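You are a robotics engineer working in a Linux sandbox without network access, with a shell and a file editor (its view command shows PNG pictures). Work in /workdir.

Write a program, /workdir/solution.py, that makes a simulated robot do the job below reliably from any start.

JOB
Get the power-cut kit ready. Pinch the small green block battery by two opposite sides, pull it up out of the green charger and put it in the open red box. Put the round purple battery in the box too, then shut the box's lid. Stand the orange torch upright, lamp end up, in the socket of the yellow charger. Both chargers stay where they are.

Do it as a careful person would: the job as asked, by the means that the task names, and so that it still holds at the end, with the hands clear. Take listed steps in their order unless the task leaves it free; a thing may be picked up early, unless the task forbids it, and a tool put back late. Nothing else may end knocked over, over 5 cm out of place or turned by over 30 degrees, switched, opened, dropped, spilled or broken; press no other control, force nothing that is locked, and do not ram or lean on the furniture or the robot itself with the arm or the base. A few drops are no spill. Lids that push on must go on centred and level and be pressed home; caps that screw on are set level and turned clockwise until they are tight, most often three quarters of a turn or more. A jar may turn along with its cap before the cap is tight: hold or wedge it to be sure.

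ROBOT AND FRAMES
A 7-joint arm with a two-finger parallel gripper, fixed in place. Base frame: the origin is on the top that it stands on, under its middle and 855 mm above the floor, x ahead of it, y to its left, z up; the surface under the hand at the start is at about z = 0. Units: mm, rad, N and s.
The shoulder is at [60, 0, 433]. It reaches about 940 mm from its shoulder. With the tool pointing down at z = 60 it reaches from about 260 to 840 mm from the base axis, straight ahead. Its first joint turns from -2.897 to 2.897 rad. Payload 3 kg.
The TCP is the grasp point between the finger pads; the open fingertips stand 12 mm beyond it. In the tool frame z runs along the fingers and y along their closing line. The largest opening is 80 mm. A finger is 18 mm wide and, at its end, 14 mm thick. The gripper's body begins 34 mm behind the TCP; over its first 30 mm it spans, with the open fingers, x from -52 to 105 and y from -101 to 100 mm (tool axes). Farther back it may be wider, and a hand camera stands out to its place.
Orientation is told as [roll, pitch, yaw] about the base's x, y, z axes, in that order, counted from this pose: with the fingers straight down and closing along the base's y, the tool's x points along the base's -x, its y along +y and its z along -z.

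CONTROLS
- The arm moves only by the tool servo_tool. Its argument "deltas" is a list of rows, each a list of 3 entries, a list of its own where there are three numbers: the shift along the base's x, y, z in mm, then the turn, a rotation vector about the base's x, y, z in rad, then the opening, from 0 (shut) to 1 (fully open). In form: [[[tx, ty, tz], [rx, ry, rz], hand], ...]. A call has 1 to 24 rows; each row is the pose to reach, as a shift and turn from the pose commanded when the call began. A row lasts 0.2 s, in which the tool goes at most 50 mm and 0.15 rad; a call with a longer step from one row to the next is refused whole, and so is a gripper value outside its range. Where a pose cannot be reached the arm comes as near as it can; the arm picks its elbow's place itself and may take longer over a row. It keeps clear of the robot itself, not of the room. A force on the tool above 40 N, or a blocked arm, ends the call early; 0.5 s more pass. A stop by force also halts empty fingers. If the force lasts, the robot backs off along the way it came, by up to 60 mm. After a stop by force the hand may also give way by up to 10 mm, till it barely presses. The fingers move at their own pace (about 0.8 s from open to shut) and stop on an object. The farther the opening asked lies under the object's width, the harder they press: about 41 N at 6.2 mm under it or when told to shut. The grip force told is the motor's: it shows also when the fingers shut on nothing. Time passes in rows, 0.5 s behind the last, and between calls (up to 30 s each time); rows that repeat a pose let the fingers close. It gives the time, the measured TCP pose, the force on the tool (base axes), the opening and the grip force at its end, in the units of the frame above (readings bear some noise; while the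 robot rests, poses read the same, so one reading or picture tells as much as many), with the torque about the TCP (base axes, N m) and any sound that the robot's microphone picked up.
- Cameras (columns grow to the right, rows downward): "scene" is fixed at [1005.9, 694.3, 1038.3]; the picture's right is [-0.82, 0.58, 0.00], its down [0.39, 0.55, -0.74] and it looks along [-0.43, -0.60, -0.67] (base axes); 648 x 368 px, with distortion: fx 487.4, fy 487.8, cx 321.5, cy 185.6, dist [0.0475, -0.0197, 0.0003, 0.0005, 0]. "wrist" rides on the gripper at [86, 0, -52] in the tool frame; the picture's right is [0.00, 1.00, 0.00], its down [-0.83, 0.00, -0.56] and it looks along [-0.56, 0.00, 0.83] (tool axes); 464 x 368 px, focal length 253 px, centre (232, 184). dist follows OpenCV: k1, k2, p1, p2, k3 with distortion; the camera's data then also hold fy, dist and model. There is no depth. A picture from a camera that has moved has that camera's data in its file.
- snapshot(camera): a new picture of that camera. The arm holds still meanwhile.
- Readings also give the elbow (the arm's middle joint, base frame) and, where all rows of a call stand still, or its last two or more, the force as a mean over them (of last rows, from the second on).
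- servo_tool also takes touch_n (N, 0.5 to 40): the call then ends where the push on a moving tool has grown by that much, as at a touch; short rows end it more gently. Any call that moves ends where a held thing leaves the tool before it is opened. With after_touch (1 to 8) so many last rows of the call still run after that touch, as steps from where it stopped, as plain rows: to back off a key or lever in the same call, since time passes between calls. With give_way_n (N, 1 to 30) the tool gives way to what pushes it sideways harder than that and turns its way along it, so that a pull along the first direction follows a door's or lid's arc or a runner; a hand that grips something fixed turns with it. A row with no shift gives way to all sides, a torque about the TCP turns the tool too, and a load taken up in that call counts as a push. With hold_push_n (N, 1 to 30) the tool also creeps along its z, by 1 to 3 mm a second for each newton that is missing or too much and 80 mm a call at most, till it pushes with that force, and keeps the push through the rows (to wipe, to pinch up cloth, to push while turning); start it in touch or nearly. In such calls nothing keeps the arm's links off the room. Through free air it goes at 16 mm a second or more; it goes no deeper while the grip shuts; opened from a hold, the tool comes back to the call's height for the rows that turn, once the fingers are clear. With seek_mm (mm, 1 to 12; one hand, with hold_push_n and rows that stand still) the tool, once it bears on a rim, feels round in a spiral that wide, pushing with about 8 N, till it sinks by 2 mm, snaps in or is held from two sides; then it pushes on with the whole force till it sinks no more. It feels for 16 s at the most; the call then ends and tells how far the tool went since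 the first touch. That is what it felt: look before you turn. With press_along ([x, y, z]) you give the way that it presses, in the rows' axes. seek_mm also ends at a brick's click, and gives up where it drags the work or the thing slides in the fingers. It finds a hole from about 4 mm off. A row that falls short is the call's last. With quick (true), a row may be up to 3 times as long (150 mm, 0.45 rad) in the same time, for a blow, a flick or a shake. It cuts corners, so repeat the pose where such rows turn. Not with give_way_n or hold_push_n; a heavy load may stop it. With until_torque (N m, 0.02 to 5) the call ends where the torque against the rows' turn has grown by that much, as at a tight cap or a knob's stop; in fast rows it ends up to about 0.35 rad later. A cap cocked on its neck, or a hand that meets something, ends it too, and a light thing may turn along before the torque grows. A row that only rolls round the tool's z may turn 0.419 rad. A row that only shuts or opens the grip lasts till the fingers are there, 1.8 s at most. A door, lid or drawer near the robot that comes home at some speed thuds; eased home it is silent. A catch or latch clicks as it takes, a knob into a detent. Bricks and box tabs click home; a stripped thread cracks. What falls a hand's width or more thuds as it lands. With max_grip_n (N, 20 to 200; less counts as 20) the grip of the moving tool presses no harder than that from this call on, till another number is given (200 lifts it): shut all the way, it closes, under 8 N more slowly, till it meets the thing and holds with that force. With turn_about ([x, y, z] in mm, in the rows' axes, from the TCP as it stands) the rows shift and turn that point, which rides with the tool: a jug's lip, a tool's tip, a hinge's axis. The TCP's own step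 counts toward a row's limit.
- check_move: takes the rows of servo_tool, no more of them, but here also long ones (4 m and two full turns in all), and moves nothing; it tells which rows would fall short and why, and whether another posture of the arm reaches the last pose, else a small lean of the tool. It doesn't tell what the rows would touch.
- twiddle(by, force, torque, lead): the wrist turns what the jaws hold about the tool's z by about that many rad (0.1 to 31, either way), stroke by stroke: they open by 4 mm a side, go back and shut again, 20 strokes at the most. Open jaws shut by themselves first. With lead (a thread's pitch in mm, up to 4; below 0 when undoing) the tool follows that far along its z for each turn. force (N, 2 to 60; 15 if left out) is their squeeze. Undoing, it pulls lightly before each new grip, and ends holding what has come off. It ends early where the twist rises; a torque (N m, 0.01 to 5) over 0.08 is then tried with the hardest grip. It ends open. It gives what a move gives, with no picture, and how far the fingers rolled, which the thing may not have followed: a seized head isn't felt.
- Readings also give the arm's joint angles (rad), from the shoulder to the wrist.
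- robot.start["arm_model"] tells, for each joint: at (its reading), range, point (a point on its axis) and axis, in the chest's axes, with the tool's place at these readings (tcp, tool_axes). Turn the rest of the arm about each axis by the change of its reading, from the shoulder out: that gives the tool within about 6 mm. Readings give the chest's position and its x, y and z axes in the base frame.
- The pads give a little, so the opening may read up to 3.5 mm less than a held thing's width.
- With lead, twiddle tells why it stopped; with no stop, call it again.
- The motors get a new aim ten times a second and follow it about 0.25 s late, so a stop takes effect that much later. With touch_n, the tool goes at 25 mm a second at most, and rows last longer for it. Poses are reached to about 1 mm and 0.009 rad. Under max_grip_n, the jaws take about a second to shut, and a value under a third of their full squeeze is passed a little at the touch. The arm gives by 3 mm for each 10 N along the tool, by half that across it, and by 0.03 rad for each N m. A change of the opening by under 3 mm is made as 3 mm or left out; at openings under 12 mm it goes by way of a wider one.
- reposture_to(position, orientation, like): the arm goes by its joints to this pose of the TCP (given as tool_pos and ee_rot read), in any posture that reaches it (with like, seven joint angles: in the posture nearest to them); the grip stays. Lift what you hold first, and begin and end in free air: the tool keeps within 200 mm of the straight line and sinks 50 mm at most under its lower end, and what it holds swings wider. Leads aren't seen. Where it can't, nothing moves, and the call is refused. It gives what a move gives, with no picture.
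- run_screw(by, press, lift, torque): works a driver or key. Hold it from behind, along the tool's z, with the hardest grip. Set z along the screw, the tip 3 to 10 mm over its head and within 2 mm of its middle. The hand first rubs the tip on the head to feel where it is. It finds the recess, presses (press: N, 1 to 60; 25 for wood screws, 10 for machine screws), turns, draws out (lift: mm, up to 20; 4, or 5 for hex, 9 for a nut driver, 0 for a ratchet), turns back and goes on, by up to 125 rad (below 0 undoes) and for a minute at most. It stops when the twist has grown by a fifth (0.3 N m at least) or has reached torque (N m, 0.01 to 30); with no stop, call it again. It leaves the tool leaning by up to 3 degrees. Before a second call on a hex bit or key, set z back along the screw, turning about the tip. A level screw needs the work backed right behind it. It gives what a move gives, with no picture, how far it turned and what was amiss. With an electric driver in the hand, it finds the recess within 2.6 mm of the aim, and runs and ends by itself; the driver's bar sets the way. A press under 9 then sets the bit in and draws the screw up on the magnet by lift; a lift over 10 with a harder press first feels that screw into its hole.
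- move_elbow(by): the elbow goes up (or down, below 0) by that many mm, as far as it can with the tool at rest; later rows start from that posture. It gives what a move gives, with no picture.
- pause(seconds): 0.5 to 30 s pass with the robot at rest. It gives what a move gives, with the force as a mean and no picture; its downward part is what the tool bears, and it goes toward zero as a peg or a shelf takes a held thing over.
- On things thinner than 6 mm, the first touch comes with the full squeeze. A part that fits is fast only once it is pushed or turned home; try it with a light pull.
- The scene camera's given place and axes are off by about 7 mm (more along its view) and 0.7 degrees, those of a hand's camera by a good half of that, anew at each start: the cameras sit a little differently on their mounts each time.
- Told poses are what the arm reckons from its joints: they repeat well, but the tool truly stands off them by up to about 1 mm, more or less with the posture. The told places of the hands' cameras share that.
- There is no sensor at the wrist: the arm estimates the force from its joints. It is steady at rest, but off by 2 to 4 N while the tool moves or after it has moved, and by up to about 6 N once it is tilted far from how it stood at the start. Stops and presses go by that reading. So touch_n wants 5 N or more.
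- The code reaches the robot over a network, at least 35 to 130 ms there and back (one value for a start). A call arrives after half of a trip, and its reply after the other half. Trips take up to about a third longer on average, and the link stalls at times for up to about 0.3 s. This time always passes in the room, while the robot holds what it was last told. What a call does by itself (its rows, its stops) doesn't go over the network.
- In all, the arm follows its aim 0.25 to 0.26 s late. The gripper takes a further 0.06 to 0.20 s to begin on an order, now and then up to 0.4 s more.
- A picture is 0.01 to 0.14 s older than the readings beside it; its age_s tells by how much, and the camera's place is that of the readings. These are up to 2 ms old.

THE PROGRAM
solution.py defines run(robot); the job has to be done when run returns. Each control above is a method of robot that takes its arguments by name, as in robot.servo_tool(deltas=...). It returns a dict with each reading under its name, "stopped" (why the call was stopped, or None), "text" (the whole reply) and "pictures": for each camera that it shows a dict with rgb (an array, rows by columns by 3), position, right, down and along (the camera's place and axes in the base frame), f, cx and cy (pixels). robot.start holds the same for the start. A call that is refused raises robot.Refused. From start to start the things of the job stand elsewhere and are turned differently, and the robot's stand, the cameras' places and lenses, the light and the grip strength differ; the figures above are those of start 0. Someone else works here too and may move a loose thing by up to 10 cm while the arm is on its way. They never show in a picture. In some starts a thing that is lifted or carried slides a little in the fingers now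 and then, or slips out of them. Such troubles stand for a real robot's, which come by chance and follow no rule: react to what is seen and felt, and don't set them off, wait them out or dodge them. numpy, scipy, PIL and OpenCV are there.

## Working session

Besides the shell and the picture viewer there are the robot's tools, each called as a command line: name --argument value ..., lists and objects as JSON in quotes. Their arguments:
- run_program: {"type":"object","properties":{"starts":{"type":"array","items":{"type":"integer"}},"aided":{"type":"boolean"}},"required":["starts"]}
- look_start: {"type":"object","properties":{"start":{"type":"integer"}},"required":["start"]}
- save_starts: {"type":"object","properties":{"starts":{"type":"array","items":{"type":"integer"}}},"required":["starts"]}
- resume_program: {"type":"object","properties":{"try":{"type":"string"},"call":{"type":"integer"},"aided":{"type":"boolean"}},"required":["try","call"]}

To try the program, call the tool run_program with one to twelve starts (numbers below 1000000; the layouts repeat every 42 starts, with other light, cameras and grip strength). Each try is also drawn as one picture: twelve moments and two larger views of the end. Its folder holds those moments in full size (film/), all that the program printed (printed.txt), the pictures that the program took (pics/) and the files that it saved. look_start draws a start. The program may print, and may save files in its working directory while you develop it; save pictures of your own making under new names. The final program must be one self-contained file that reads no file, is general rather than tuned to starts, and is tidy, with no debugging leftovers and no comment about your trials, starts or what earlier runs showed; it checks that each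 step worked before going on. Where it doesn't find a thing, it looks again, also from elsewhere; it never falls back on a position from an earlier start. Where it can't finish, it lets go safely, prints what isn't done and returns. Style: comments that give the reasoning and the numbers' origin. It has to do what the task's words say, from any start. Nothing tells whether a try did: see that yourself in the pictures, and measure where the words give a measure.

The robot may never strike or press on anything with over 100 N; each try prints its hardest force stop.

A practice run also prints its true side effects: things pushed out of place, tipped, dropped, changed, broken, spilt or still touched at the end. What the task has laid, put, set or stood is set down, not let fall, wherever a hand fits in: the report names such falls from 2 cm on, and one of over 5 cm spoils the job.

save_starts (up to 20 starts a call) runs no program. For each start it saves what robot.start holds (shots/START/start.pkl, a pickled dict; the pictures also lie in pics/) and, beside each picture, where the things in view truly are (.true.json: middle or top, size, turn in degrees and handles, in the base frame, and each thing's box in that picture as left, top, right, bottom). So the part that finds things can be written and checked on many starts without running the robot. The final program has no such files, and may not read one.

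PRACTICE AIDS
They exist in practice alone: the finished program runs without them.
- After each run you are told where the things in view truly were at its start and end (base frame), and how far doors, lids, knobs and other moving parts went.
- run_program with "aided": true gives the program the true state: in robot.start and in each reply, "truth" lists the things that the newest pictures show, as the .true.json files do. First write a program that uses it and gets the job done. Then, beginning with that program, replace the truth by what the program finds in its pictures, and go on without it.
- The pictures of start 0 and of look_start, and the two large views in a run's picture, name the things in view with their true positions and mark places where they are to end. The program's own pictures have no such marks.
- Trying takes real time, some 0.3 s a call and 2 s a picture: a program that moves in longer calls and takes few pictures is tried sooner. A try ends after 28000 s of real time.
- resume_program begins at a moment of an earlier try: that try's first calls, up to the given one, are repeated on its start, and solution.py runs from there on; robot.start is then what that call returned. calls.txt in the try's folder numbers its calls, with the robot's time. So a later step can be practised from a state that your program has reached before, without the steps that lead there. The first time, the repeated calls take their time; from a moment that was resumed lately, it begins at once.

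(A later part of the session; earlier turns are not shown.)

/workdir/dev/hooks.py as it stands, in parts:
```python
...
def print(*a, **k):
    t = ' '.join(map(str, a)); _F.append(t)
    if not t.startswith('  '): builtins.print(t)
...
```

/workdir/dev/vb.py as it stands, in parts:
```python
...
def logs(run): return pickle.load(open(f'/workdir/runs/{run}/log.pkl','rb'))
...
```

run_program --starts '[1,3,4,6,9,10,11,13]' --aided true

```text
start 1: the program ran to its end; ended at 333 s after 232 calls; force stops 0; side effects: torch charger was pushed out of place; picture: runs/012_start1/film.png
truly, at the start (base frame, mm): charged spare battery middle [550.0, -170.0, 38.0], turned -180.0 degrees; lunch box middle [490.0, 54.0, 22.0], turned 42.0 degrees; torch battery middle [769.0, 32.0, 16.0], turned -58.0 degrees; second lunch box lid middle [414.0, 136.0, 110.0], turned to 105.0 degrees (shut 0.0, open 105.0); orange torch middle [684.0, 172.0, 86.0], turned 149.0 degrees; torch charger cradle top [790.0, -170.0, 13.0], turned -180.0 degrees; spares cabinet bulbs drawer middle [520.0, -243.0, 375.0], slid to 0.0 (shut 0.0, open 120.0); spares cabinet plugs drawer middle [520.0, -243.0, 443.0], slid to 0.0 (shut 0.0, open 120.0); spares cabinet tape drawer middle [407.0, -243.0, 375.0], slid to 0.0 (shut 0.0, open 120.0); spares cabinet hooks drawer middle [407.0, -243.0, 443.0], slid to 0.0 (shut 0.0, open 120.0); spares cabinet knobs drawer middle [407.0, -243.0, 511.0], slid to -0.0 (shut 0.0, open 120.0); spares cabinet washers drawer middle [294.0, -243.0, 375.0], slid to 0.0 (shut 0.0, open 120.0); spares cabinet found keys drawer middle [294.0, -243.0, 443.0], slid to 0.0 (shut 0.0, open 120.0); spares cabinet pen cells drawer middle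 [520.0, -243.0, 579.0], slid to 0.0 (shut 0.0, open 120.0); spares cabinet torch cells drawer middle [407.0, -243.0, 579.0], slid to 0.0 (shut 0.0, open 120.0); spares cabinet valve caps drawer middle [294.0, -243.0, 511.0], slid to 0.0 (shut 0.0, open 120.0)
truly, at the end (base frame, mm): lunch box middle [490.0, 54.0, 22.0], turned 43.0 degrees; second lunch box lid middle [492.0, 52.0, 67.0], turned to -0.0 degrees (shut 0.0, open 105.0); orange torch middle [821.0, -224.0, 99.0], turned 85.0 degrees; torch charger cradle top [822.0, -223.0, 13.0], turned 166.0 degrees; spares cabinet bulbs drawer middle [520.0, -243.0, 375.0], slid to 0.0 (shut 0.0, open 120.0); spares cabinet tape drawer middle [407.0, -243.0, 375.0], slid to 0.0 (shut 0.0, open 120.0); spares cabinet plugs drawer middle [520.0, -243.0, 443.0], slid to 0.0 (shut 0.0, open 120.0); battery charger middle [550.0, -153.0, 17.0], turned 180.0 degrees; spares cabinet hooks drawer middle [407.0, -243.0, 443.0], slid to 0.0 (shut 0.0, open 120.0); spares cabinet glides drawer middle [520.0, -243.0, 511.0], slid to 0.0 (shut 0.0, open 120.0); spares cabinet washers drawer middle [294.0, -243.0, 375.0], slid to 0.0 (shut 0.0, open 120.0); spares cabinet knobs drawer middle [407.0, -243.0, 511.0], slid to -0.0 (shut 0.0, open 120.0); spares cabinet found keys drawer middle [294.0, -243.0, 443.0], slid to 0.0 (shut 0.0, open 120.0); battery charger plug middle [470.0, -338.0, 125.0], turned -180.0 degrees; battery charger cord middle [498.0, -282.0, 22.0]; spares cabinet torch cells drawer middle [407.0, -243.0, 579.0], slid to 0.0 (shut 0.0, open 120.0)
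truly, parts that move: second lunch box lid turns from 0 (shut) to 105 (open) degrees: 105 at the start, -0 to 105 on the way, -0 at the end; spares cabinet bulbs drawer slides from 0 (shut) to 120 (open) mm: 0 at the start, 0 to 0 on the way, 0 at the end; spares cabinet plugs drawer slides from 0 (shut) to 120 (open) mm: 0 at the start, 0 to 0 on the way, 0 at the end; spares cabinet tape drawer slides from 0 (shut) to 120 (open) mm: 0 at the start, 0 to 0 on the way, 0 at the end; spares cabinet hooks drawer slides from 0 (shut) to 120 (open) mm: 0 at the start, 0 to 0 on the way, 0 at the end; spares cabinet knobs drawer slides from 0 (shut) to 120 (open) mm: -0 at the start, -0 to -0 on the way, -0 at the end; spares cabinet washers drawer slides from 0 (shut) to 120 (open) mm: 0 at the start, 0 to 0 on the way, 0 at the end; spares cabinet found keys drawer slides from 0 (shut) to 120 (open) mm: 0 at the start, 0 to 0 on the way, 0 at the end
  return _methods._mean(a, axis=axis, dtype=dtype,
  ret = ret.dtype.type(ret / rcount)
the round battery in the box: the arm finds no free way
the torch in its charger: the yellow charger stands elsewhere than planned
the torch in its charger: the yellow charger stands elsewhere than planned
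the torch in its charger: the torch does not go into the socket
the torch in its charger: the torch lay on its side and has to be taken anew
Done.
cpu 32

start 3: the program ran to its end; ended at 509 s after 433 calls; force stops 0; side effects: none; picture: runs/012_start3/film.png
truly, at the start (base frame, mm): charged spare battery middle [600.0, -170.0, 38.0], turned -180.0 degrees; lunch box middle [535.0, 83.0, 22.0], turned -5.0 degrees; torch battery middle [737.0, 17.0, 16.0], turned 89.0 degrees; second lunch box lid middle [545.0, 194.0, 110.0], turned to 105.0 degrees (shut 0.0, open 105.0); orange torch middle [915.0, -42.0, 86.0], turned 18.0 degrees; torch charger cradle top [840.0, -170.0, 13.0], turned -180.0 degrees; spares cabinet bulbs drawer middle [570.0, -243.0, 375.0], slid to 0.0 (shut 0.0, open 120.0); spares cabinet plugs drawer middle [570.0, -243.0, 443.0], slid to 0.0 (shut 0.0, open 120.0); spares cabinet glides drawer middle [570.0, -243.0, 511.0], slid to 0.0 (shut 0.0, open 120.0); spares cabinet tape drawer middle [457.0, -243.0, 375.0], slid to 0.0 (shut 0.0, open 120.0); spares cabinet hooks drawer middle [457.0, -243.0, 443.0], slid to 0.0 (shut 0.0, open 120.0); spares cabinet pen cells drawer middle [570.0, -243.0, 579.0], slid to 0.0 (shut 0.0, open 120.0); battery charger middle [600.0, -153.0, 17.0], turned -180.0 degrees; spares cabinet knobs drawer middle [457.0, -243.0, 511.0], slid to -0.0 (shut 0.0, open 120.0); torch charger middle [840.0, -153.0, 17.0], turned -180.0 degrees; torch charger plug middle [760.0, -338.0, 125.0], turned -180.0 degrees
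truly, at the end (base frame, mm): charged spare battery middle [498.0, 74.0, 29.0], turned 25.0 degrees; lunch box middle [533.0, 84.0, 22.0], turned -6.0 degrees; torch battery middle [658.0, 32.0, 30.0], turned 111.0 degrees; second lunch box lid middle [545.0, 195.0, 110.0], turned to 105.0 degrees (shut 0.0, open 105.0); orange torch middle [915.0, -42.0, 86.0], turned 18.0 degrees; torch charger cradle top [840.0, -170.0, 13.0], turned -180.0 degrees; torch charger plug middle [760.0, -338.0, 125.0], turned -180.0 degrees; spares cabinet bulbs drawer middle [570.0, -243.0, 375.0], slid to 0.0 (shut 0.0, open 120.0); torch charger cord middle [787.0, -285.0, 22.0]; spares cabinet plugs drawer middle [570.0, -243.0, 443.0], slid to 0.0 (shut 0.0, open 120.0); battery charger plug middle [520.0, -338.0, 125.0], turned -180.0 degrees; torch charger middle [840.0, -153.0, 17.0], turned -180.0 degrees; battery charger middle [600.0, -153.0, 17.0], turned -180.0 degrees; battery charger cord middle [548.0, -282.0, 22.0]; spares cabinet tape drawer middle [457.0, -243.0, 375.0], slid to 0.0 (shut 0.0, open 120.0); spares cabinet glides drawer middle [570.0, -243.0, 511.0], slid to 0.0 (shut 0.0, open 120.0)
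truly, parts that move: second lunch box lid turns from 0 (shut) to 105 (open) degrees: 105 at the start, 105 to 105 on the way, 105 at the end; spares cabinet bulbs drawer slides from 0 (shut) to 120 (open) mm: 0 at the start, 0 to 0 on the way, 0 at the end; spares cabinet plugs drawer slides from 0 (shut) to 120 (open) mm: 0 at the start, 0 to 0 on the way, 0 at the end; spares cabinet glides drawer slides from 0 (shut) to 120 (open) mm: 0 at the start, 0 to 0 on the way, 0 at the end; spares cabinet tape drawer slides from 0 (shut) to 120 (open) mm: 0 at the start, 0 to 0 on the way, 0 at the end; spares cabinet hooks drawer slides from 0 (shut) to 120 (open) mm: 0 at the start, 0 to 0 on the way, 0 at the end; spares cabinet pen cells drawer slides from 0 (shut) to 120 (open) mm: 0 at the start, 0 to 0 on the way, 0 at the end; spares cabinet knobs drawer slides from 0 (shut) to 120 (open) mm: -0 at the start, -0 to -0 on the way, -0 at the end
the round battery in the box: the cell has slipped out of the fingers
the round battery in the box: the cell is nowhere to be seen
the round battery in the box: the cell is nowhere to be seen
the round battery in the box: the cell is nowhere to be seen
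the round battery in the box: the cell is nowhere to be seen
  return _methods._mean(a, axis=axis, dtype=dtype,
  ret = ret.dtype.type(ret / rcount)
the round battery in the box: the cell is nowhere to be seen
the round battery in the box: the cell is nowhere to be seen
the round battery in the box: the cell is nowhere to be seen
the round battery in the box: the cell is nowhere to be seen
the round battery in the box: the cell is nowhere to be seen
the round battery in the box: the cell is nowhere to be seen
the round battery in the box: the cell is nowhere to be seen
Not done: the round battery in the box, the lid shut, the torch in its charger, the hand clear
cpu 102

start 4: the program ran to its end; ended at 273 s after 173 calls; force stops 1, the hardest at 40 N; side effects: none; picture: runs/012_start4/film.png
truly, at the start (base frame, mm): charged spare battery middle [600.0, -170.0, 38.0], turned -180.0 degrees; lunch box middle [467.0, 74.0, 22.0], turned 26.0 degrees; torch battery middle [741.0, 20.0, 16.0], turned -31.0 degrees; second lunch box lid middle [418.0, 174.0, 110.0], turned to 105.0 degrees (shut 0.0, open 105.0); orange torch middle [666.0, -47.0, 86.0], turned 87.0 degrees; torch charger cradle top [840.0, -170.0, 13.0], turned -180.0 degrees; spares cabinet bulbs drawer middle [570.0, -243.0, 375.0], slid to 0.0 (shut 0.0, open 120.0); spares cabinet plugs drawer middle [570.0, -243.0, 443.0], slid to 0.0 (shut 0.0, open 120.0); spares cabinet tape drawer middle [457.0, -243.0, 375.0], slid to 0.0 (shut 0.0, open 120.0); spares cabinet hooks drawer middle [457.0, -243.0, 443.0], slid to 0.0 (shut 0.0, open 120.0); battery charger middle [600.0, -153.0, 17.0], turned -180.0 degrees; torch charger middle [840.0, -153.0, 17.0], turned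 -180.0 degrees; torch charger plug middle [760.0, -338.0, 125.0], turned -180.0 degrees; spares cabinet washers drawer middle [344.0, -243.0, 375.0], slid to 0.0 (shut 0.0, open 120.0); battery charger plug middle [520.0, -338.0, 125.0], turned -180.0 degrees; torch charger cord middle [787.0, -285.0, 22.0]
truly, at the end (base frame, mm): lunch box middle [467.0, 74.0, 22.0], turned 26.0 degrees; second lunch box lid middle [468.0, 72.0, 67.0], turned to -0.0 degrees (shut 0.0, open 105.0); orange torch middle [841.0, -172.0, 99.0], turned 76.0 degrees; torch charger cradle top [841.0, -170.0, 13.0], turned -180.0 degrees; spares cabinet tape drawer middle [457.0, -243.0, 375.0], slid to 0.0 (shut 0.0, open 120.0); spares cabinet bulbs drawer middle [570.0, -243.0, 375.0], slid to 0.0 (shut 0.0, open 120.0); spares cabinet hooks drawer middle [457.0, -243.0, 443.0], slid to 0.0 (shut 0.0, open 120.0); spares cabinet plugs drawer middle [570.0, -243.0, 443.0], slid to 0.0 (shut 0.0, open 120.0); spares cabinet washers drawer middle [344.0, -243.0, 375.0], slid to 0.0 (shut 0.0, open 120.0); battery charger middle [600.0, -153.0, 17.0], turned -180.0 degrees; spares cabinet found keys drawer middle [344.0, -243.0, 443.0], slid to 0.0 (shut 0.0, open 120.0); spares cabinet odd bits drawer middle [231.0, -243.0, 375.0], slid to 0.0 (shut 0.0, open 120.0); battery charger plug middle [520.0, -338.0, 125.0], turned -180.0 degrees; spares cabinet to mend drawer middle [231.0, -243.0, 443.0], slid to 0.0 (shut 0.0, open 120.0); battery charger cord middle [548.0, -282.0, 22.0]
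truly, parts that move: second lunch box lid turns from 0 (shut) to 105 (open) degrees: 105 at the start, -0 to 105 on the way, -0 at the end; spares cabinet bulbs drawer slides from 0 (shut) to 120 (open) mm: 0 at the start, 0 to 0 on the way, 0 at the end; spares cabinet plugs drawer slides from 0 (shut) to 120 (open) mm: 0 at the start, 0 to 0 on the way, 0 at the end; spares cabinet tape drawer slides from 0 (shut) to 120 (open) mm: 0 at the start, 0 to 0 on the way, 0 at the end; spares cabinet hooks drawer slides from 0 (shut) to 120 (open) mm: 0 at the start, 0 to 0 on the way, 0 at the end; spares cabinet washers drawer slides from 0 (shut) to 120 (open) mm: 0 at the start, 0 to 0 on the way, 0 at the end; spares cabinet found keys drawer slides from 0 (shut) to 120 (open) mm: 0 at the start, 0 to 0 on the way, 0 at the end; spares cabinet odd bits drawer slides from 0 (shut) to 120 (open) mm: 0 at the start, 0 to 0 on the way, 0 at the end
the round battery in the box: the cell has slipped out of the fingers
  return _methods._mean(a, axis=axis, dtype=dtype,
  ret = ret.dtype.type(ret / rcount)
the lid shut: stopped in row 5: the force on the tool passed its limit at 40 N (the readings are from after the stop); the commanded pose is now the measured one
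the torch in its charger: the torch has slid in the fingers
Done.
cpu 26

start 6: the program ran to its end; ended at 236 s after 161 calls; force stops 1, the hardest at 40 N; side effects: none; picture: runs/012_start6/film.png
truly, at the start (base frame, mm): charged spare battery middle [600.0, -170.0, 38.0], turned 180.0 degrees; lunch box middle [451.0, 30.0, 22.0], turned 80.0 degrees; torch battery middle [681.0, -130.0, 16.0], turned -69.0 degrees; second lunch box lid middle [341.0, 49.0, 110.0], turned to 105.0 degrees (shut 0.0, open 105.0); orange torch middle [741.0, -44.0, 86.0], turned -82.0 degrees; torch charger cradle top [840.0, -170.0, 13.0], turned 180.0 degrees; spares cabinet tape drawer middle [456.0, -243.0, 375.0], slid to 0.0 (shut 0.0, open 120.0); spares cabinet bulbs drawer middle [569.0, -243.0, 375.0], slid to 0.0 (shut 0.0, open 120.0); spares cabinet hooks drawer middle [456.0, -243.0, 443.0], slid to 0.0 (shut 0.0, open 120.0); spares cabinet plugs drawer middle [569.0, -243.0, 443.0], slid to 0.0 (shut 0.0, open 120.0); spares cabinet washers drawer middle [343.0, -243.0, 375.0], slid to 0.0 (shut 0.0, open 120.0); spares cabinet knobs drawer middle [456.0, -243.0, 511.0], slid to -0.0 (shut 0.0, open 120.0); spares cabinet glides drawer middle [569.0, -243.0, 511.0], slid to 0.0 (shut 0.0, open 120.0); spares cabinet valve caps drawer middle [343.0, -243.0, 511.0], slid to 0.0 (shut 0.0, open 120.0); spares cabinet torch cells drawer middle [456.0, -243.0, 579.0], slid to 0.0 (shut 0.0, open 120.0); spares cabinet odd bits drawer middle [230.0, -243.0, 375.0], slid to 0.0 (shut 0.0, open 120.0)
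truly, at the end (base frame, mm): lunch box middle [451.0, 29.0, 22.0], turned 80.0 degrees; second lunch box lid middle [454.0, 29.0, 67.0], turned to -0.0 degrees (shut 0.0, open 105.0); orange torch middle [841.0, -168.0, 99.0], turned -112.0 degrees; torch charger cradle top [840.0, -170.0, 13.0], turned -180.0 degrees; spares cabinet hooks drawer middle [456.0, -243.0, 443.0], slid to 0.0 (shut 0.0, open 120.0); spares cabinet plugs drawer middle [569.0, -243.0, 443.0], slid to 0.0 (shut 0.0, open 120.0); spares cabinet washers drawer middle [343.0, -243.0, 375.0], slid to 0.0 (shut 0.0, open 120.0); battery charger middle [601.0, -153.0, 17.0], turned -180.0 degrees; spares cabinet found keys drawer middle [343.0, -243.0, 443.0], slid to 0.0 (shut 0.0, open 120.0); spares cabinet knobs drawer middle [456.0, -243.0, 511.0], slid to -0.0 (shut 0.0, open 120.0); spares cabinet glides drawer middle [569.0, -243.0, 511.0], slid to 0.0 (shut 0.0, open 120.0); spares cabinet valve caps drawer middle [343.0, -243.0, 511.0], slid to 0.0 (shut 0.0, open 120.0); spares cabinet odd bits drawer middle [230.0, -243.0, 375.0], slid to 0.0 (shut 0.0, open 120.0); spares cabinet torch cells drawer middle [456.0, -243.0, 579.0], slid to 0.0 (shut 0.0, open 120.0); spares cabinet pen cells drawer middle [569.0, -243.0, 579.0], slid to 0.0 (shut 0.0, open 120.0); spares cabinet to mend drawer middle [230.0, -243.0, 443.0], slid to 0.0 (shut 0.0, open 120.0)
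truly, parts that move: second lunch box lid turns from 0 (shut) to 105 (open) degrees: 105 at the start, -0 to 105 on the way, -0 at the end; spares cabinet tape drawer slides from 0 (shut) to 120 (open) mm: 0 at the start, 0 to 0 on the way, 0 at the end; spares cabinet bulbs drawer slides from 0 (shut) to 120 (open) mm: 0 at the start, 0 to 0 on the way, 0 at the end; spares cabinet hooks drawer slides from 0 (shut) to 120 (open) mm: 0 at the start, 0 to 0 on the way, 0 at the end; spares cabinet plugs drawer slides from 0 (shut) to 120 (open) mm: 0 at the start, 0 to 0 on the way, 0 at the end; spares cabinet washers drawer slides from 0 (shut) to 120 (open) mm: 0 at the start, 0 to 0 on the way, 0 at the end; spares cabinet knobs drawer slides from 0 (shut) to 120 (open) mm: -0 at the start, -0 to -0 on the way, -0 at the end; spares cabinet glides drawer slides from 0 (shut) to 120 (open) mm: 0 at the start, 0 to 0 on the way, 0 at the end
the block battery in the box: the block has slipped out of the fingers
the round battery in the box: the cell has slipped out of the fingers
the round battery in the box: the cell lies elsewhere than planned
the lid shut: stopped in row 6: the force on the tool passed its limit at 40 N (the readings are from after the stop); the commanded pose is now the measured one
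Done.
cpu 27

start 9: the program ran to its end; ended at 196 s after 130 calls; force stops 1, the hardest at 40 N; side effects: none; picture: runs/012_start9/film.png
truly, at the start (base frame, mm): charged spare battery middle [550.0, -220.0, 38.0], turned 180.0 degrees; lunch box middle [434.0, 41.0, 22.0], turned 13.0 degrees; torch battery middle [634.0, -142.0, 16.0], turned 42.0 degrees; second lunch box lid middle [409.0, 150.0, 110.0], turned to 105.0 degrees (shut 0.0, open 105.0); orange torch middle [597.0, 1.0, 86.0], turned -82.0 degrees; torch charger cradle top [790.0, -220.0, 13.0], turned 180.0 degrees; spares cabinet bulbs drawer middle [519.0, -293.0, 375.0], slid to 0.0 (shut 0.0, open 120.0); spares cabinet plugs drawer middle [519.0, -293.0, 443.0], slid to 0.0 (shut 0.0, open 120.0); spares cabinet glides drawer middle [519.0, -293.0, 511.0], slid to 0.0 (shut 0.0, open 120.0); spares cabinet tape drawer middle [406.0, -293.0, 375.0], slid to 0.0 (shut 0.0, open 120.0); torch charger plug middle [710.0, -388.0, 125.0], turned 180.0 degrees; spares cabinet hooks drawer middle [406.0, -293.0, 443.0], slid to 0.0 (shut 0.0, open 120.0); spares cabinet pen cells drawer middle [519.0, -293.0, 579.0], slid to 0.0 (shut 0.0, open 120.0); battery charger middle [550.0, -203.0, 17.0], turned 180.0 degrees; spares cabinet knobs drawer middle [406.0, -293.0, 511.0], slid to -0.0 (shut 0.0, open 120.0); battery charger plug middle [470.0, -388.0, 125.0], turned 180.0 degrees
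truly, at the end (base frame, mm): lunch box middle [434.0, 41.0, 22.0], turned 13.0 degrees; second lunch box lid middle [435.0, 38.0, 67.0], turned to -0.0 degrees (shut 0.0, open 105.0); orange torch middle [793.0, -222.0, 99.0], turned -113.0 degrees; torch charger cradle top [791.0, -221.0, 13.0], turned -179.0 degrees; spares cabinet tape drawer middle [406.0, -293.0, 375.0], slid to 0.0 (shut 0.0, open 120.0); spares cabinet bulbs drawer middle [519.0, -293.0, 375.0], slid to 0.0 (shut 0.0, open 120.0); spares cabinet hooks drawer middle [406.0, -293.0, 443.0], slid to 0.0 (shut 0.0, open 120.0); spares cabinet plugs drawer middle [519.0, -293.0, 443.0], slid to 0.0 (shut 0.0, open 120.0); spares cabinet washers drawer middle [293.0, -293.0, 375.0], slid to 0.0 (shut 0.0, open 120.0); battery charger middle [550.0, -203.0, 17.0], turned 180.0 degrees; spares cabinet found keys drawer middle [293.0, -293.0, 443.0], slid to 0.0 (shut 0.0, open 120.0); spares cabinet knobs drawer middle [406.0, -293.0, 511.0], slid to -0.0 (shut 0.0, open 120.0); spares cabinet glides drawer middle [519.0, -293.0, 511.0], slid to 0.0 (shut 0.0, open 120.0); spares cabinet valve caps drawer middle [293.0, -293.0, 511.0], slid to 0.0 (shut 0.0, open 120.0); spares cabinet odd bits drawer middle [180.0, -293.0, 375.0], slid to 0.0 (shut 0.0, open 120.0); battery charger plug middle [470.0, -388.0, 125.0], turned 180.0 degrees
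truly, parts that move: second lunch box lid turns from 0 (shut) to 105 (open) degrees: 105 at the start, -0 to 105 on the way, -0 at the end; spares cabinet bulbs drawer slides from 0 (shut) to 120 (open) mm: 0 at the start, 0 to 0 on the way, 0 at the end; spares cabinet plugs drawer slides from 0 (shut) to 120 (open) mm: 0 at the start, 0 to 0 on the way, 0 at the end; spares cabinet glides drawer slides from 0 (shut) to 120 (open) mm: 0 at the start, 0 to 0 on the way, 0 at the end; spares cabinet tape drawer slides from 0 (shut) to 120 (open) mm: 0 at the start, 0 to 0 on the way, 0 at the end; spares cabinet hooks drawer slides from 0 (shut) to 120 (open) mm: 0 at the start, 0 to 0 on the way, 0 at the end; spares cabinet pen cells drawer slides from 0 (shut) to 120 (open) mm: 0 at the start, 0 to 0 on the way, 0 at the end; spares cabinet knobs drawer slides from 0 (shut) to 120 (open) mm: -0 at the start, -0 to -0 on the way, -0 at the end
  return _methods._mean(a, axis=axis, dtype=dtype,
  ret = ret.dtype.type(ret / rcount)
the round battery in the box: the cell lies elsewhere than planned
the lid shut: stopped in row 6: the force on the tool passed its limit at 40 N (the readings are from after the stop); the commanded pose is now the measured one
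Done.
cpu 23

start 10: the program ran to its end; ended at 364 s after 252 calls; force stops 1, the hardest at 40 N; side effects: none; picture: runs/012_start10/film.png
truly, at the start (base frame, mm): charged spare battery middle [500.0, -220.0, 38.0], turned 180.0 degrees; lunch box middle [360.0, -12.0, 22.0], turned -19.0 degrees; torch battery middle [609.0, -36.0, 16.0], turned -71.0 degrees; second lunch box lid middle [397.0, 94.0, 110.0], turned to 105.0 degrees (shut 0.0, open 105.0); orange torch middle [665.0, -187.0, 86.0], turned 179.0 degrees; torch charger cradle top [740.0, -220.0, 13.0], turned 180.0 degrees
truly, at the end (base frame, mm): lunch box middle [360.0, -12.0, 22.0], turned -19.0 degrees; second lunch box lid middle [359.0, -14.0, 67.0], turned to -0.0 degrees (shut 0.0, open 105.0); orange torch middle [740.0, -220.0, 99.0], turned 172.0 degrees; torch charger cradle top [740.0, -220.0, 13.0], turned 180.0 degrees; spares cabinet tape drawer middle [356.0, -293.0, 375.0], slid to 0.0 (shut 0.0, open 120.0); spares cabinet bulbs drawer middle [469.0, -293.0, 375.0], slid to 0.0 (shut 0.0, open 120.0); spares cabinet hooks drawer middle [356.0, -293.0, 443.0], slid to 0.0 (shut 0.0, open 120.0); spares cabinet plugs drawer middle [469.0, -293.0, 443.0], slid to 0.0 (shut 0.0, open 120.0); battery charger middle [500.0, -203.0, 17.0], turned 180.0 degrees; spares cabinet found keys drawer middle [243.0, -293.0, 443.0], slid to 0.0 (shut 0.0, open 120.0); spares cabinet knobs drawer middle [356.0, -293.0, 511.0], slid to -0.0 (shut 0.0, open 120.0); spares cabinet glides drawer middle [469.0, -293.0, 511.0], slid to 0.0 (shut 0.0, open 120.0); battery charger plug middle [420.0, -388.0, 125.0], turned 180.0 degrees; battery charger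 cord middle [448.0, -332.0, 22.0]
truly, parts that move: second lunch box lid turns from 0 (shut) to 105 (open) degrees: 105 at the start, -0 to 105 on the way, -0 at the end; spares cabinet bulbs drawer slides from 0 (shut) to 120 (open) mm: 0 at the start, 0 to 0 on the way, 0 at the end; spares cabinet plugs drawer slides from 0 (shut) to 120 (open) mm: 0 at the start, 0 to 0 on the way, 0 at the end; spares cabinet tape drawer slides from 0 (shut) to 120 (open) mm: 0 at the start, 0 to 0 on the way, 0 at the end; spares cabinet hooks drawer slides from 0 (shut) to 120 (open) mm: 0 at the start, 0 to 0 on the way, 0 at the end; spares cabinet glides drawer slides from 0 (shut) to 120 (open) mm: 0 at the start, 0 to 0 on the way, 0 at the end; spares cabinet washers drawer slides from 0 (shut) to 120 (open) mm: 0 at the start, 0 to 0 on the way, 0 at the end; spares cabinet knobs drawer slides from 0 (shut) to 120 (open) mm: -0 at the start, -0 to -0 on the way, -0 at the end
the lid shut: stopped in row 5: the force on the tool passed its limit at 40 N (the readings are from after the stop); the commanded pose is now the measured one
the torch in its charger: the torch has slid in the fingers
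the torch in its charger: the torch has slipped out of the fingers
the torch in its charger: the torch has slid in the fingers
the torch in its charger: the yellow charger stands elsewhere than planned
the torch in its charger: the torch has slipped out of the fingers
the torch in its charger: the torch has slid in the fingers
the torch in its charger: the torch has slid in the fingers
Done.
cpu 31

start 11: the program ran to its end; ended at 188 s after 117 calls; force stops 1, the hardest at 40 N; side effects: none; picture: runs/012_start11/film.png
truly, at the start (base frame, mm): charged spare battery middle [550.0, -220.0, 38.0], turned 180.0 degrees; lunch box middle [470.0, 52.0, 22.0], turned -59.0 degrees; torch battery middle [682.0, -101.0, 16.0], turned 53.0 degrees; second lunch box lid middle [566.0, 109.0, 110.0], turned to 105.0 degrees (shut 0.0, open 105.0); orange torch middle [840.0, 12.0, 86.0], turned 40.0 degrees; torch charger cradle top [790.0, -220.0, 13.0], turned 180.0 degrees; spares cabinet bulbs drawer middle [519.0, -293.0, 375.0], slid to 0.0 (shut 0.0, open 120.0); spares cabinet plugs drawer middle [519.0, -293.0, 443.0], slid to 0.0 (shut 0.0, open 120.0); spares cabinet tape drawer middle [406.0, -293.0, 375.0], slid to 0.0 (shut 0.0, open 120.0); spares cabinet hooks drawer middle [406.0, -293.0, 443.0], slid to 0.0 (shut 0.0, open 120.0); spares cabinet glides drawer middle [519.0, -293.0, 511.0], slid to 0.0 (shut 0.0, open 120.0); battery charger middle [550.0, -203.0, 17.0], turned 180.0 degrees; spares cabinet knobs drawer middle [406.0, -293.0, 511.0], slid to -0.0 (shut 0.0, open 120.0); spares cabinet washers drawer middle [293.0, -293.0, 375.0], slid to 0.0 (shut 0.0, open 120.0); spares cabinet found keys drawer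 middle [293.0, -293.0, 443.0], slid to 0.0 (shut 0.0, open 120.0); spares cabinet torch cells drawer middle [406.0, -293.0, 579.0], slid to 0.0 (shut 0.0, open 120.0)
truly, at the end (base frame, mm): lunch box middle [469.0, 52.0, 22.0], turned -60.0 degrees; second lunch box lid middle [467.0, 50.0, 67.0], turned to -0.0 degrees (shut 0.0, open 105.0); orange torch middle [790.0, -223.0, 99.0], turned 11.0 degrees; torch charger cradle top [790.0, -221.0, 13.0], turned -180.0 degrees; spares cabinet tape drawer middle [406.0, -293.0, 375.0], slid to 0.0 (shut 0.0, open 120.0); spares cabinet plugs drawer middle [519.0, -293.0, 443.0], slid to 0.0 (shut 0.0, open 120.0); spares cabinet hooks drawer middle [406.0, -293.0, 443.0], slid to 0.0 (shut 0.0, open 120.0); battery charger middle [550.0, -203.0, 17.0], turned 180.0 degrees; spares cabinet washers drawer middle [293.0, -293.0, 375.0], slid to 0.0 (shut 0.0, open 120.0); spares cabinet glides drawer middle [519.0, -293.0, 511.0], slid to 0.0 (shut 0.0, open 120.0); spares cabinet knobs drawer middle [406.0, -293.0, 511.0], slid to -0.0 (shut 0.0, open 120.0); spares cabinet found keys drawer middle [293.0, -293.0, 443.0], slid to 0.0 (shut 0.0, open 120.0); spares cabinet valve caps drawer middle [293.0, -293.0, 511.0], slid to 0.0 (shut 0.0, open 120.0); battery charger plug middle [470.0, -388.0, 125.0], turned 180.0 degrees; spares cabinet odd bits drawer middle [180.0, -293.0, 375.0], slid to 0.0 (shut 0.0, open 120.0); battery charger cord middle [498.0, -332.0, 22.0]
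truly, parts that move: second lunch box lid turns from 0 (shut) to 105 (open) degrees: 105 at the start, -0 to 105 on the way, -0 at the end; spares cabinet bulbs drawer slides from 0 (shut) to 120 (open) mm: 0 at the start, 0 to 0 on the way, 0 at the end; spares cabinet plugs drawer slides from 0 (shut) to 120 (open) mm: 0 at the start, 0 to 0 on the way, 0 at the end; spares cabinet tape drawer slides from 0 (shut) to 120 (open) mm: 0 at the start, 0 to 0 on the way, 0 at the end; spares cabinet hooks drawer slides from 0 (shut) to 120 (open) mm: 0 at the start, 0 to 0 on the way, 0 at the end; spares cabinet glides drawer slides from 0 (shut) to 120 (open) mm: 0 at the start, 0 to 0 on the way, 0 at the end; spares cabinet knobs drawer slides from 0 (shut) to 120 (open) mm: -0 at the start, -0 to -0 on the way, -0 at the end; spares cabinet washers drawer slides from 0 (shut) to 120 (open) mm: 0 at the start, 0 to 0 on the way, 0 at the end
the lid shut: stopped in row 6: the force on the tool passed its limit at 40 N (the readings are from after the stop); the commanded pose is now the measured one
Done.
cpu 21

start 13: the program ran to its end; ended at 217 s after 137 calls; force stops 0; side effects: none; picture: runs/012_start13/film.png
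truly, at the start (base frame, mm): charged spare battery middle [600.0, -220.0, 38.0], turned 180.0 degrees; lunch box middle [473.0, -48.0, 22.0], turned -23.0 degrees; torch battery middle [719.0, -183.0, 16.0], turned -128.0 degrees; second lunch box lid middle [517.0, 55.0, 110.0], turned to 105.0 degrees (shut 0.0, open 105.0); orange torch middle [927.0, 74.0, 86.0], turned 4.0 degrees; torch charger cradle top [840.0, -220.0, 13.0], turned 180.0 degrees; spares cabinet tape drawer middle [456.0, -293.0, 375.0], slid to 0.0 (shut 0.0, open 120.0); spares cabinet bulbs drawer middle [569.0, -293.0, 375.0], slid to 0.0 (shut 0.0, open 120.0); spares cabinet hooks drawer middle [456.0, -293.0, 443.0], slid to 0.0 (shut 0.0, open 120.0); spares cabinet plugs drawer middle [569.0, -293.0, 443.0], slid to 0.0 (shut 0.0, open 120.0); spares cabinet washers drawer middle [343.0, -293.0, 375.0], slid to 0.0 (shut 0.0, open 120.0); spares cabinet found keys drawer middle [343.0, -293.0, 443.0], slid to 0.0 (shut 0.0, open 120.0); spares cabinet odd bits drawer middle [230.0, -293.0, 375.0], slid to 0.0 (shut 0.0, open 120.0); spares cabinet to mend drawer middle [230.0, -293.0, 443.0], slid to 0.0 (shut 0.0, open 120.0); battery charger middle [600.0, -203.0, 17.0], turned 180.0 degrees; battery charger plug middle [520.0, -388.0, 125.0], turned 180.0 degrees
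truly, at the end (base frame, mm): lunch box middle [473.0, -48.0, 22.0], turned -23.0 degrees; second lunch box lid middle [472.0, -50.0, 67.0], turned to -0.0 degrees (shut 0.0, open 105.0); orange torch middle [840.0, -220.0, 99.0], turned -42.0 degrees; torch charger cradle top [840.0, -220.0, 13.0], turned 180.0 degrees; spares cabinet bulbs drawer middle [569.0, -293.0, 375.0], slid to 0.0 (shut 0.0, open 120.0); spares cabinet tape drawer middle [456.0, -293.0, 375.0], slid to 0.0 (shut 0.0, open 120.0); spares cabinet plugs drawer middle [569.0, -293.0, 443.0], slid to 0.0 (shut 0.0, open 120.0); spares cabinet hooks drawer middle [456.0, -293.0, 443.0], slid to 0.0 (shut 0.0, open 120.0); spares cabinet washers drawer middle [343.0, -293.0, 375.0], slid to 0.0 (shut 0.0, open 120.0); battery charger middle [600.0, -203.0, 17.0], turned -180.0 degrees; spares cabinet found keys drawer middle [343.0, -293.0, 443.0], slid to 0.0 (shut 0.0, open 120.0); battery charger plug middle [520.0, -388.0, 125.0], turned 180.0 degrees; spares cabinet odd bits drawer middle [230.0, -293.0, 375.0], slid to 0.0 (shut 0.0, open 120.0); battery charger cord middle [548.0, -332.0, 22.0]; spares cabinet to mend drawer middle [230.0, -293.0, 443.0], slid to 0.0 (shut 0.0, open 120.0); torch charger plug middle [760.0, -388.0, 125.0], turned 180.0 degrees
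truly, parts that move: second lunch box lid turns from 0 (shut) to 105 (open) degrees: 105 at the start, -0 to 105 on the way, -0 at the end; spares cabinet tape drawer slides from 0 (shut) to 120 (open) mm: 0 at the start, 0 to 0 on the way, 0 at the end; spares cabinet bulbs drawer slides from 0 (shut) to 120 (open) mm: 0 at the start, 0 to 0 on the way, 0 at the end; spares cabinet hooks drawer slides from 0 (shut) to 120 (open) mm: 0 at the start, 0 to 0 on the way, 0 at the end; spares cabinet plugs drawer slides from 0 (shut) to 120 (open) mm: 0 at the start, 0 to 0 on the way, 0 at the end; spares cabinet washers drawer slides from 0 (shut) to 120 (open) mm: 0 at the start, 0 to 0 on the way, 0 at the end; spares cabinet found keys drawer slides from 0 (shut) to 120 (open) mm: 0 at the start, 0 to 0 on the way, 0 at the end; spares cabinet odd bits drawer slides from 0 (shut) to 120 (open) mm: 0 at the start, 0 to 0 on the way, 0 at the end
  return _methods._mean(a, axis=axis, dtype=dtype,
  ret = ret.dtype.type(ret / rcount)
the round battery in the box: the cell has slipped out of the fingers
the round battery in the box: the cell lies elsewhere than planned
Done.
cpu 24
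```

```bash
cd /workdir
for s in 4 9 11 13; do echo == $s; grep -n -B5 -A6 "passed its limit\|^the lid" runs/012_start$s/trace.txt | grep -v "scene:" | cut -c1-150 | head -12; done; grep -n "w0.0" runs/012_start13/trace.txt | cut -c1-150 | tail -12
```

```text
== 4
128-   [112] wrist: box(-1.3,1.4,0) d3 down; torch(66.4,-41.2,-33) d17 lying
129-   [113] t175 [487  32 117] [ 0.01  0.   -0.52] q[ 0.6  0.5 -0.4  2.5  0.8  0.3 -0. ] w0.0 F[0. 1. 0.]  
130-   [114] t179 [488  31  91] [-0.   -0.01 -0.52] q[ 0.6  0.6 -0.3  2.5  0.9  0.2 -0.1] w0.0 F[ 0. -0.  4.]  the row's line, as far along as the too
131-   [115] t180 [487  32  86] [-0.   -0.   -0.52] q[ 0.6  0.6 -0.3  2.5  0.9  0.2 -0.1] w0.0 F[ 1. -1.  1.] ); the commanded pose is now the measure
132:the lid shut: stopped in row 5: the force on the tool passed its limit at 40 N (the readings are from after the stop); the commanded pose is now t
133-   [116] t184 [674 -53 212] [ 0.    0.25 -0.52] q[ 0.4  0.7 -0.6  1.7  0.5  1.1  0.1] w0.0 F[ 1. -0. -0.]  
135-   [118] wrist: torch(-0.5,1.8,0) d3
136-   [119] t187 [502  54 288] [-0.    0.59 -0.52] q[ 0.6  0.2 -0.6  2.2  0.4  1.3  0.3] w0.0 F[ 3. -1. -2.]  
138-   [121] wrist: box(-1.4,1.1,0) d3 down; torch(6.5,-2.1,0) d18
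== 9
105-   [90] wrist: box(0.7,-0.2,0) d3 down; torch(1.9,-0.1,0) d3
106-   [91] t136 [446  -6 117] [-0.01  0.   -1.05] q[ 0.2  0.4 -0.1  2.7  0.4  0.1  0.7] w0.0 F[ 0. -0.  2.]  
107-   [92] t139 [447  -7  92] [ 0.   -0.   -1.05] q[ 0.1  0.5 -0.   2.7  0.4  0.   0.7] w0.0 F[ 1. -1.  5.]  the row's line, as far along as the tool
108-   [93] t140 [446  -7  87] [-0.    0.   -1.05] q[ 0.1  0.5 -0.   2.7  0.4  0.   0.7] w0.0 F[-0. -1.  2.] ); the commanded pose is now the measured
109:the lid shut: stopped in row 6: the force on the tool passed its limit at 40 N (the readings are from after the stop); the commanded pose is now t
110-   [94] t143 [456   4 287] [ 0.    0.59 -1.05] q[-0.1  0.  -0.   2.5  0.5  1.1  0.6] w0.0 F[ 1. -1. -1.]  
112-   [96] wrist: box(0.8,-0.5,0) d3 down; torch(7.8,-1.7,0) d3
113-   [97] t146 [446  -7 118] [-0.    0.   -1.05] q[ 0.1  0.4 -0.1  2.7  0.3  0.1  0.8] w0.0 F[ 1. -1.  2.]  
114-   [98] t149 [446  -7  87] [-0.    0.   -1.05] q[ 0.1  0.5 -0.   2.7  0.3  0.   0.8] w0.0 F[-0. -1.  2.]  the row's line, as far along as the tool
115-   [99] t150 [446  -8 117] [ 0.01 -0.   -1.05] q[ 0.1  0.4 -0.1  2.7  0.3  0.1  0.8] w0.0 F[ 0. -2. -1.]  
== 11
92-   [79] wrist: box(0.8,2.3,-1) d3 down; yellow(4.8,2.5,-1) d14
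93-   [80] t131 [428  30 117] [ 0.01  0.   -1.57] q[ 0.4  0.4 -0.1  2.7  0.6  0.1  1.2] w0.0 F[ 1. -2.  2.]  
94-   [81] t134 [428  29  92] [-0.    0.   -1.57] q[ 0.3  0.4 -0.   2.7  0.7  0.   1.1] w0.0 F[-0. -1.  4.]  the row's line, as far along as the tool 
95-   [82] t136 [429  30  87] [-0.    0.   -1.57] q[0.2 0.5 0.  2.7 0.7 0.  1.1] w0.0 F[2. 1. 3.] ); the commanded pose is now the measured one {'hear
96:the lid shut: stopped in row 6: the force on the tool passed its limit at 40 N (the readings are from after the stop); the commanded pose is now th
97-   [83] t139 [471  12 287] [ 0.    0.59 -1.57] q[-0.1 -0.1 -0.   2.6  0.8  0.9  0.8] w0.0 F[ 1.  0. -0.]  
99-   [85] wrist: box(0.7,1.2,0) d3 down; yellow(4.4,1.6,0) d15
100-   [86] t142 [427  29 116] [-0.    0.   -1.57] q[ 0.3  0.3 -0.1  2.7  0.5  0.1  1.3] w0.0 F[-2. -1.  1.]  
101-   [87] t145 [427  29  87] [-0.    0.   -1.57] q[ 0.2  0.5  0.   2.7  0.5 -0.   1.3] w0.0 F[ 0. -1.  2.]  the row's line, as far along as the tool
102-   [88] t146 [428  29 117] [ 0.    0.   -1.57] q[ 0.3  0.3 -0.1  2.7  0.5  0.1  1.3] w0.0 F[-1. -1.  2.]  
== 13
76:   [64] t104 [ 673 -160   55] [ 0.    0.29 -0.24] q[-0.   1.  -0.3  1.5  0.3  1.  -0.2] w0.0 F[ 1. -2.  0.] l; the commanded pose is now the measur
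112:   [96] t148 [519  47 320] [-0.    0.59  1.04] q[ 0.5  0.1 -0.3  2.2 -0.4  1.3 -0.6] w0.0 F[-0. -2.  0.]  
113:   [97] t151 [534  87 204] [-0.    0.01  1.17] q[ 0.4  0.2 -0.2  2.5  0.1  0.5 -1. ] w0.0 F[ 0. -2. -0.]  
116:   [100] t155 [533  89 156] [-0.   -0.    1.17] q[ 0.4  0.4 -0.2  2.4  0.2  0.3 -1.1] w0.0 F[ 1. -1.  1.]  
117:   [101] t160 [466 -73 119] [0.   0.   1.18] q[-0.   0.4 -0.1  2.6  0.3  0.1 -1.6] w0.0 F[ 1. -1.  1.]  
118:   [102] t162 [465 -74 169] [0.   0.   1.18] q[ 0.1  0.2 -0.2  2.7  0.2  0.3 -1.5] w0.0 F[ 0. -0. -0.]  
119:   [103] t165 [496 -14 291] [-0.    0.6   1.04] q[ 0.5  0.1 -0.3  2.3 -0.5  1.1 -0.6] w0.0 F[ 0. -2.  1.]  
122:   [106] t168 [455 -94 118] [0.   0.   1.05] q[-0.1  0.4 -0.1  2.7  0.2  0.1 -1.4] w0.0 F[ 0. -1. -0.]  
123:   [107] t172 [456 -95  92] [0.   0.   1.05] q[-0.2  0.5 -0.   2.6  0.2  0.1 -1.4] w0.0 F[-0. -0.  3.]  the row's line, as far along as the tool g
124:   [108] t173 [456 -95  87] [0.   0.   1.05] q[-0.2  0.5 -0.   2.6  0.2  0.  -1.4] w0.0 F[ 1. -1.  0.]  the row's line, as far along as the tool g
125:   [109] t175 [455 -94 116] [0.   0.   1.05] q[-0.2  0.4 -0.   2.6  0.2  0.1 -1.4] w0.0 F[-0. -1. -1.]  
126:   [110] t178 [ 820 -161  153] [0.   0.59 2.09] q[ 0.1  1.  -0.4  1.4 -0.5  0.4 -1.7] w0.0 F[-1.  1.  1.]  
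```

```bash
cd /workdir/dev; python - <<'E'
from vb import *
for s in (1,4,6,9,10,11,13):
    L=logs(f'012_start{s}')
    for n,e in enumerate(L):
        if e[0]=='servo' and e[2].get('touch_n') in(8,16,28,38) and e[1]['gripper_width']<1:
            r=e[1];print(s,n,e[2]['touch_n'],r['tool_pos'][2],(r['stopped'] or '')[:150],r.get('heard'),len(e[2]['deltas']),[round(d[0][2],1) for d in e[2]['deltas'][:7]])
E
grep -n "yellow\|TRUE\|load\|^the" ../runs/012_start1/trace.txt | sed -n '22,200p' | grep -v "scene: box" | cut -c1-150 | head -50
```

```text
1 107 8 87.2 stopped in row 16: the force on the tool changed by as much as was asked; the commanded pose now lies on the row's line, as far along as the tool got click 21 [-0.8, -2.4, -4.8, -7.2, -9.6, -12.1, -14.5]
4 114 8 91.4 stopped in row 15: the force on the tool changed by as much as was asked; the commanded pose now lies on the row's line, as far along as the tool got None 21 [-0.8, -2.4, -4.8, -7.3, -9.7, -12.1, -14.5]
4 115 16 86.5 stopped in row 5: the force on the tool passed its limit at 40 N (the readings are from after the stop); the commanded pose is now the measured one click 11 [-0.8, -2.3, -4.5, -6.8, -9.1, -11.3, -13.6]
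4 123 8 86.9 stopped in row 16: the force on the tool changed by as much as was asked; the commanded pose now lies on the row's line, as far along as the tool got None 21 [-0.8, -2.4, -4.9, -7.3, -9.7, -12.1, -14.6]
6 113 8 92.1 stopped in row 14: the force on the tool changed by as much as was asked; the commanded pose now lies on the row's line, as far along as the tool got None 21 [-0.8, -2.4, -4.8, -7.2, -9.6, -12.0, -14.4]
6 114 16 86.7 stopped in row 6: the force on the tool passed its limit at 40 N (the readings are from after the stop); the commanded pose is now the measured one click 11 [-0.8, -2.3, -4.7, -7.0, -9.4, -11.7, -14.1]
6 119 8 86.7 stopped in row 16: the force on the tool changed by as much as was asked; the commanded pose now lies on the row's line, as far along as the tool got None 21 [-0.8, -2.4, -4.8, -7.2, -9.6, -12.0, -14.4]
9 92 8 92.4 stopped in row 14: the force on the tool changed by as much as was asked; the commanded pose now lies on the row's line, as far along as the tool got None 21 [-0.8, -2.4, -4.9, -7.3, -9.7, -12.2, -14.6]
9 93 16 87.3 stopped in row 6: the force on the tool passed its limit at 40 N (the readings are from after the stop); the commanded pose is now the measured one click 11 [-0.8, -2.4, -4.8, -7.1, -9.5, -11.9, -14.3]
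9 98 8 87.4 stopped in row 15: the force on the tool changed by as much as was asked; the commanded pose now lies on the row's line, as far along as the tool got None 21 [-0.8, -2.4, -4.9, -7.3, -9.8, -12.2, -14.7]
10 94 8 92.0 stopped in row 14: the force on the tool changed by as much as was asked; the commanded pose now lies on the row's line, as far along as the tool got None 21 [-0.8, -2.4, -4.8, -7.2, -9.6, -12.1, -14.5]
10 95 16 86.9 stopped in row 5: the force on the tool passed its limit at 40 N (the readings are from after the stop); the commanded pose is now the measured one click 11 [-0.8, -2.3, -4.7, -7.0, -9.3, -11.7, -14.0]
10 100 8 86.8 stopped in row 16: the force on the tool changed by as much as was asked; the commanded pose now lies on the row's line, as far along as the tool got None 21 [-0.8, -2.4, -4.8, -7.2, -9.7, -12.1, -14.5]
11 81 8 91.9 stopped in row 14: the force on the tool changed by as much as was asked; the commanded pose now lies on the row's line, as far along as the tool got None 21 [-0.8, -2.4, -4.8, -7.2, -9.6, -12.0, -14.4]
11 82 16 86.9 stopped in row 6: the force on the tool passed its limit at 40 N (the readings are from after the stop); the commanded pose is now the measured one click 11 [-0.8, -2.3, -4.6, -7.0, -9.3, -11.6, -13.9]
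11 87 8 86.8 stopped in row 15: the force on the tool changed by as much as was asked; the commanded pose now lies on the row's line, as far along as the tool got None 21 [-0.8, -2.4, -4.8, -7.2, -9.6, -11.9, -14.3]
13 107 8 92.1 stopped in row 14: the force on the tool changed by as much as was asked; the commanded pose now lies on the row's line, as far along as the tool got None 21 [-0.8, -2.5, -4.9, -7.4, -9.8, -12.3, -14.7]
13 108 16 87.3 stopped in row 6: the force on the tool changed by as much as was asked; the commanded pose now lies on the row's line, as far along as the tool got click 11 [-0.8, -2.3, -4.7, -7.0, -9.4, -11.7, -14.1]
43:        load sunk 0.0 axis [ 0. -0.  1.] centre [ 549.7 -172.3   87.1] true (549.0, -170.0, 87.0, np.float64(6.283185307179586), 0)
47:      TRUE block now [473.  21.  91.] tilt 0 (was [ 549. -170.   87.])
49:        load sunk 0.0 axis [0.003 0.002 1.   ] centre [471.6  21.7  90.9] true (473.0, 21.0, 91.0, np.float64(4.380776422505767), 0)
68:the round battery in the box: the arm finds no free way
70:      TRUE cell now [738.   7.  41.] tilt 0 (was [768.  32.  41.])
98:      TRUE cell now [531.  52.  74.] tilt 17 (was [736.   9.  40.])
128:   [113] wrist: yellow(0.1,0.6,-0) d2
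140:        load sunk 0.0 axis [-0.     0.003  1.   ] centre [683.8 172.8 110.8] true (684.0, 172.0, 111.0, 0, 0)
144:      TRUE torch now [ 787. -157.  118.] tilt 9 (was [684. 172. 111.])
145:      TRUE yellow now [ 794. -189.   13.] tilt 0 (was [ 790. -170.   13.])
147:        load sunk 0.0 axis [ 0.241 -0.244  0.939] centre [ 774.4 -153.   151.5] true (787.0, -157.0, 118.0, 0, 9)
149:the torch in its charger: the yellow charger stands elsewhere than planned
151:      TRUE torch now [ 814. -160.  118.] tilt 5 (was [ 787. -157.  118.])
152:      TRUE yellow now [ 813. -203.   13.] tilt 0 (was [ 794. -189.   13.])
154:        load sunk 0.0 axis [0.001 0.001 1.   ] centre [ 803.3 -157.8  147.4] true (814.0, -160.0, 118.0, 0, 5)
156:the torch in its charger: the yellow charger stands elsewhere than planned
158:      TRUE torch now [ 816. -193.  118.] tilt 12 (was [ 814. -160.  118.])
159:      TRUE yellow now [ 819. -222.   13.] tilt 0 (was [ 813. -203.   13.])
161:        load sunk -1.7 axis [ 0.016 -0.123  0.992] centre [ 816.  -195.7  148.9] true (816.0, -193.0, 118.0, 0, 12)
194:      TRUE torch now [691. -13.  86.] tilt 19 (was [ 816. -193.  118.])
196:        load sunk 27.8 axis [ 0.139 -0.222  0.965] centre [690.9 -15.   86.3] true (691.0, -14.0, 86.0, 0, 19)
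197:        BELIES yellow [ 816. -205.    0.]
203:      TRUE torch now [717. -68.  22.] tilt 87 (was [691. -14.  86.])
205:   [174] wrist: yellow(1.2,1.2,-8) d17
206:the torch in its charger: the torch does not go into the socket
209:   [177] wrist: yellow(-0.5,0.8,-0) d3; torch(-1.8,3.0,-65) d2 lying
212:   [180] wrist: yellow(-0.6,1.0,-0) d3; torch(-1.8,3.2,-65) d2 lying
223:        load sunk -0.8 axis [ 0.421 -0.905  0.054] centre [715.  -63.9  48.1] true (717.0, -67.0, 46.0, 0, 86)
230:      TRUE torch now [701. -32. 115.] tilt 1 (was [717. -67.  46.])
232:        load sunk -2.8 axis [-0.006  0.02   1.   ] centre [701.4 -32.9 114.2] true (701.0, -32.0, 115.0, 0, 1)
238:      TRUE torch now [700. -27.  86.] tilt 0 (was [701. -32. 115.])
241:the torch in its charger: the torch lay on its side and has to be taken anew
245:   [208] wrist: yellow(-0.3,1.2,-0) d3; torch(-1.5,1.5,0) d17
250:   [213] wrist: yellow(1.2,-2.0,-0) d3; torch(-1.1,0.8,0) d2
256:        load sunk 0.3 axis [-0.004  0.007  1.   ] centre [698.  -25.9 110.8] true (699.0, -27.0, 111.0, 0, 0)
257:   [219] wrist: yellow(1.1,-2.1,-1) d3
259:      TRUE torch now [ 822. -225.  147.] tilt 0 (was [699. -27. 111.])
261:        load sunk 0.5 axis [-0.002 -0.005  1.   ] centre [ 822.  -224.1  146.1] true (822.0, -225.0, 147.0, 0, 0)
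269:   [229] wrist: yellow(0.7,0.8,0) d3; torch(-0.8,0.9,0) d3
```

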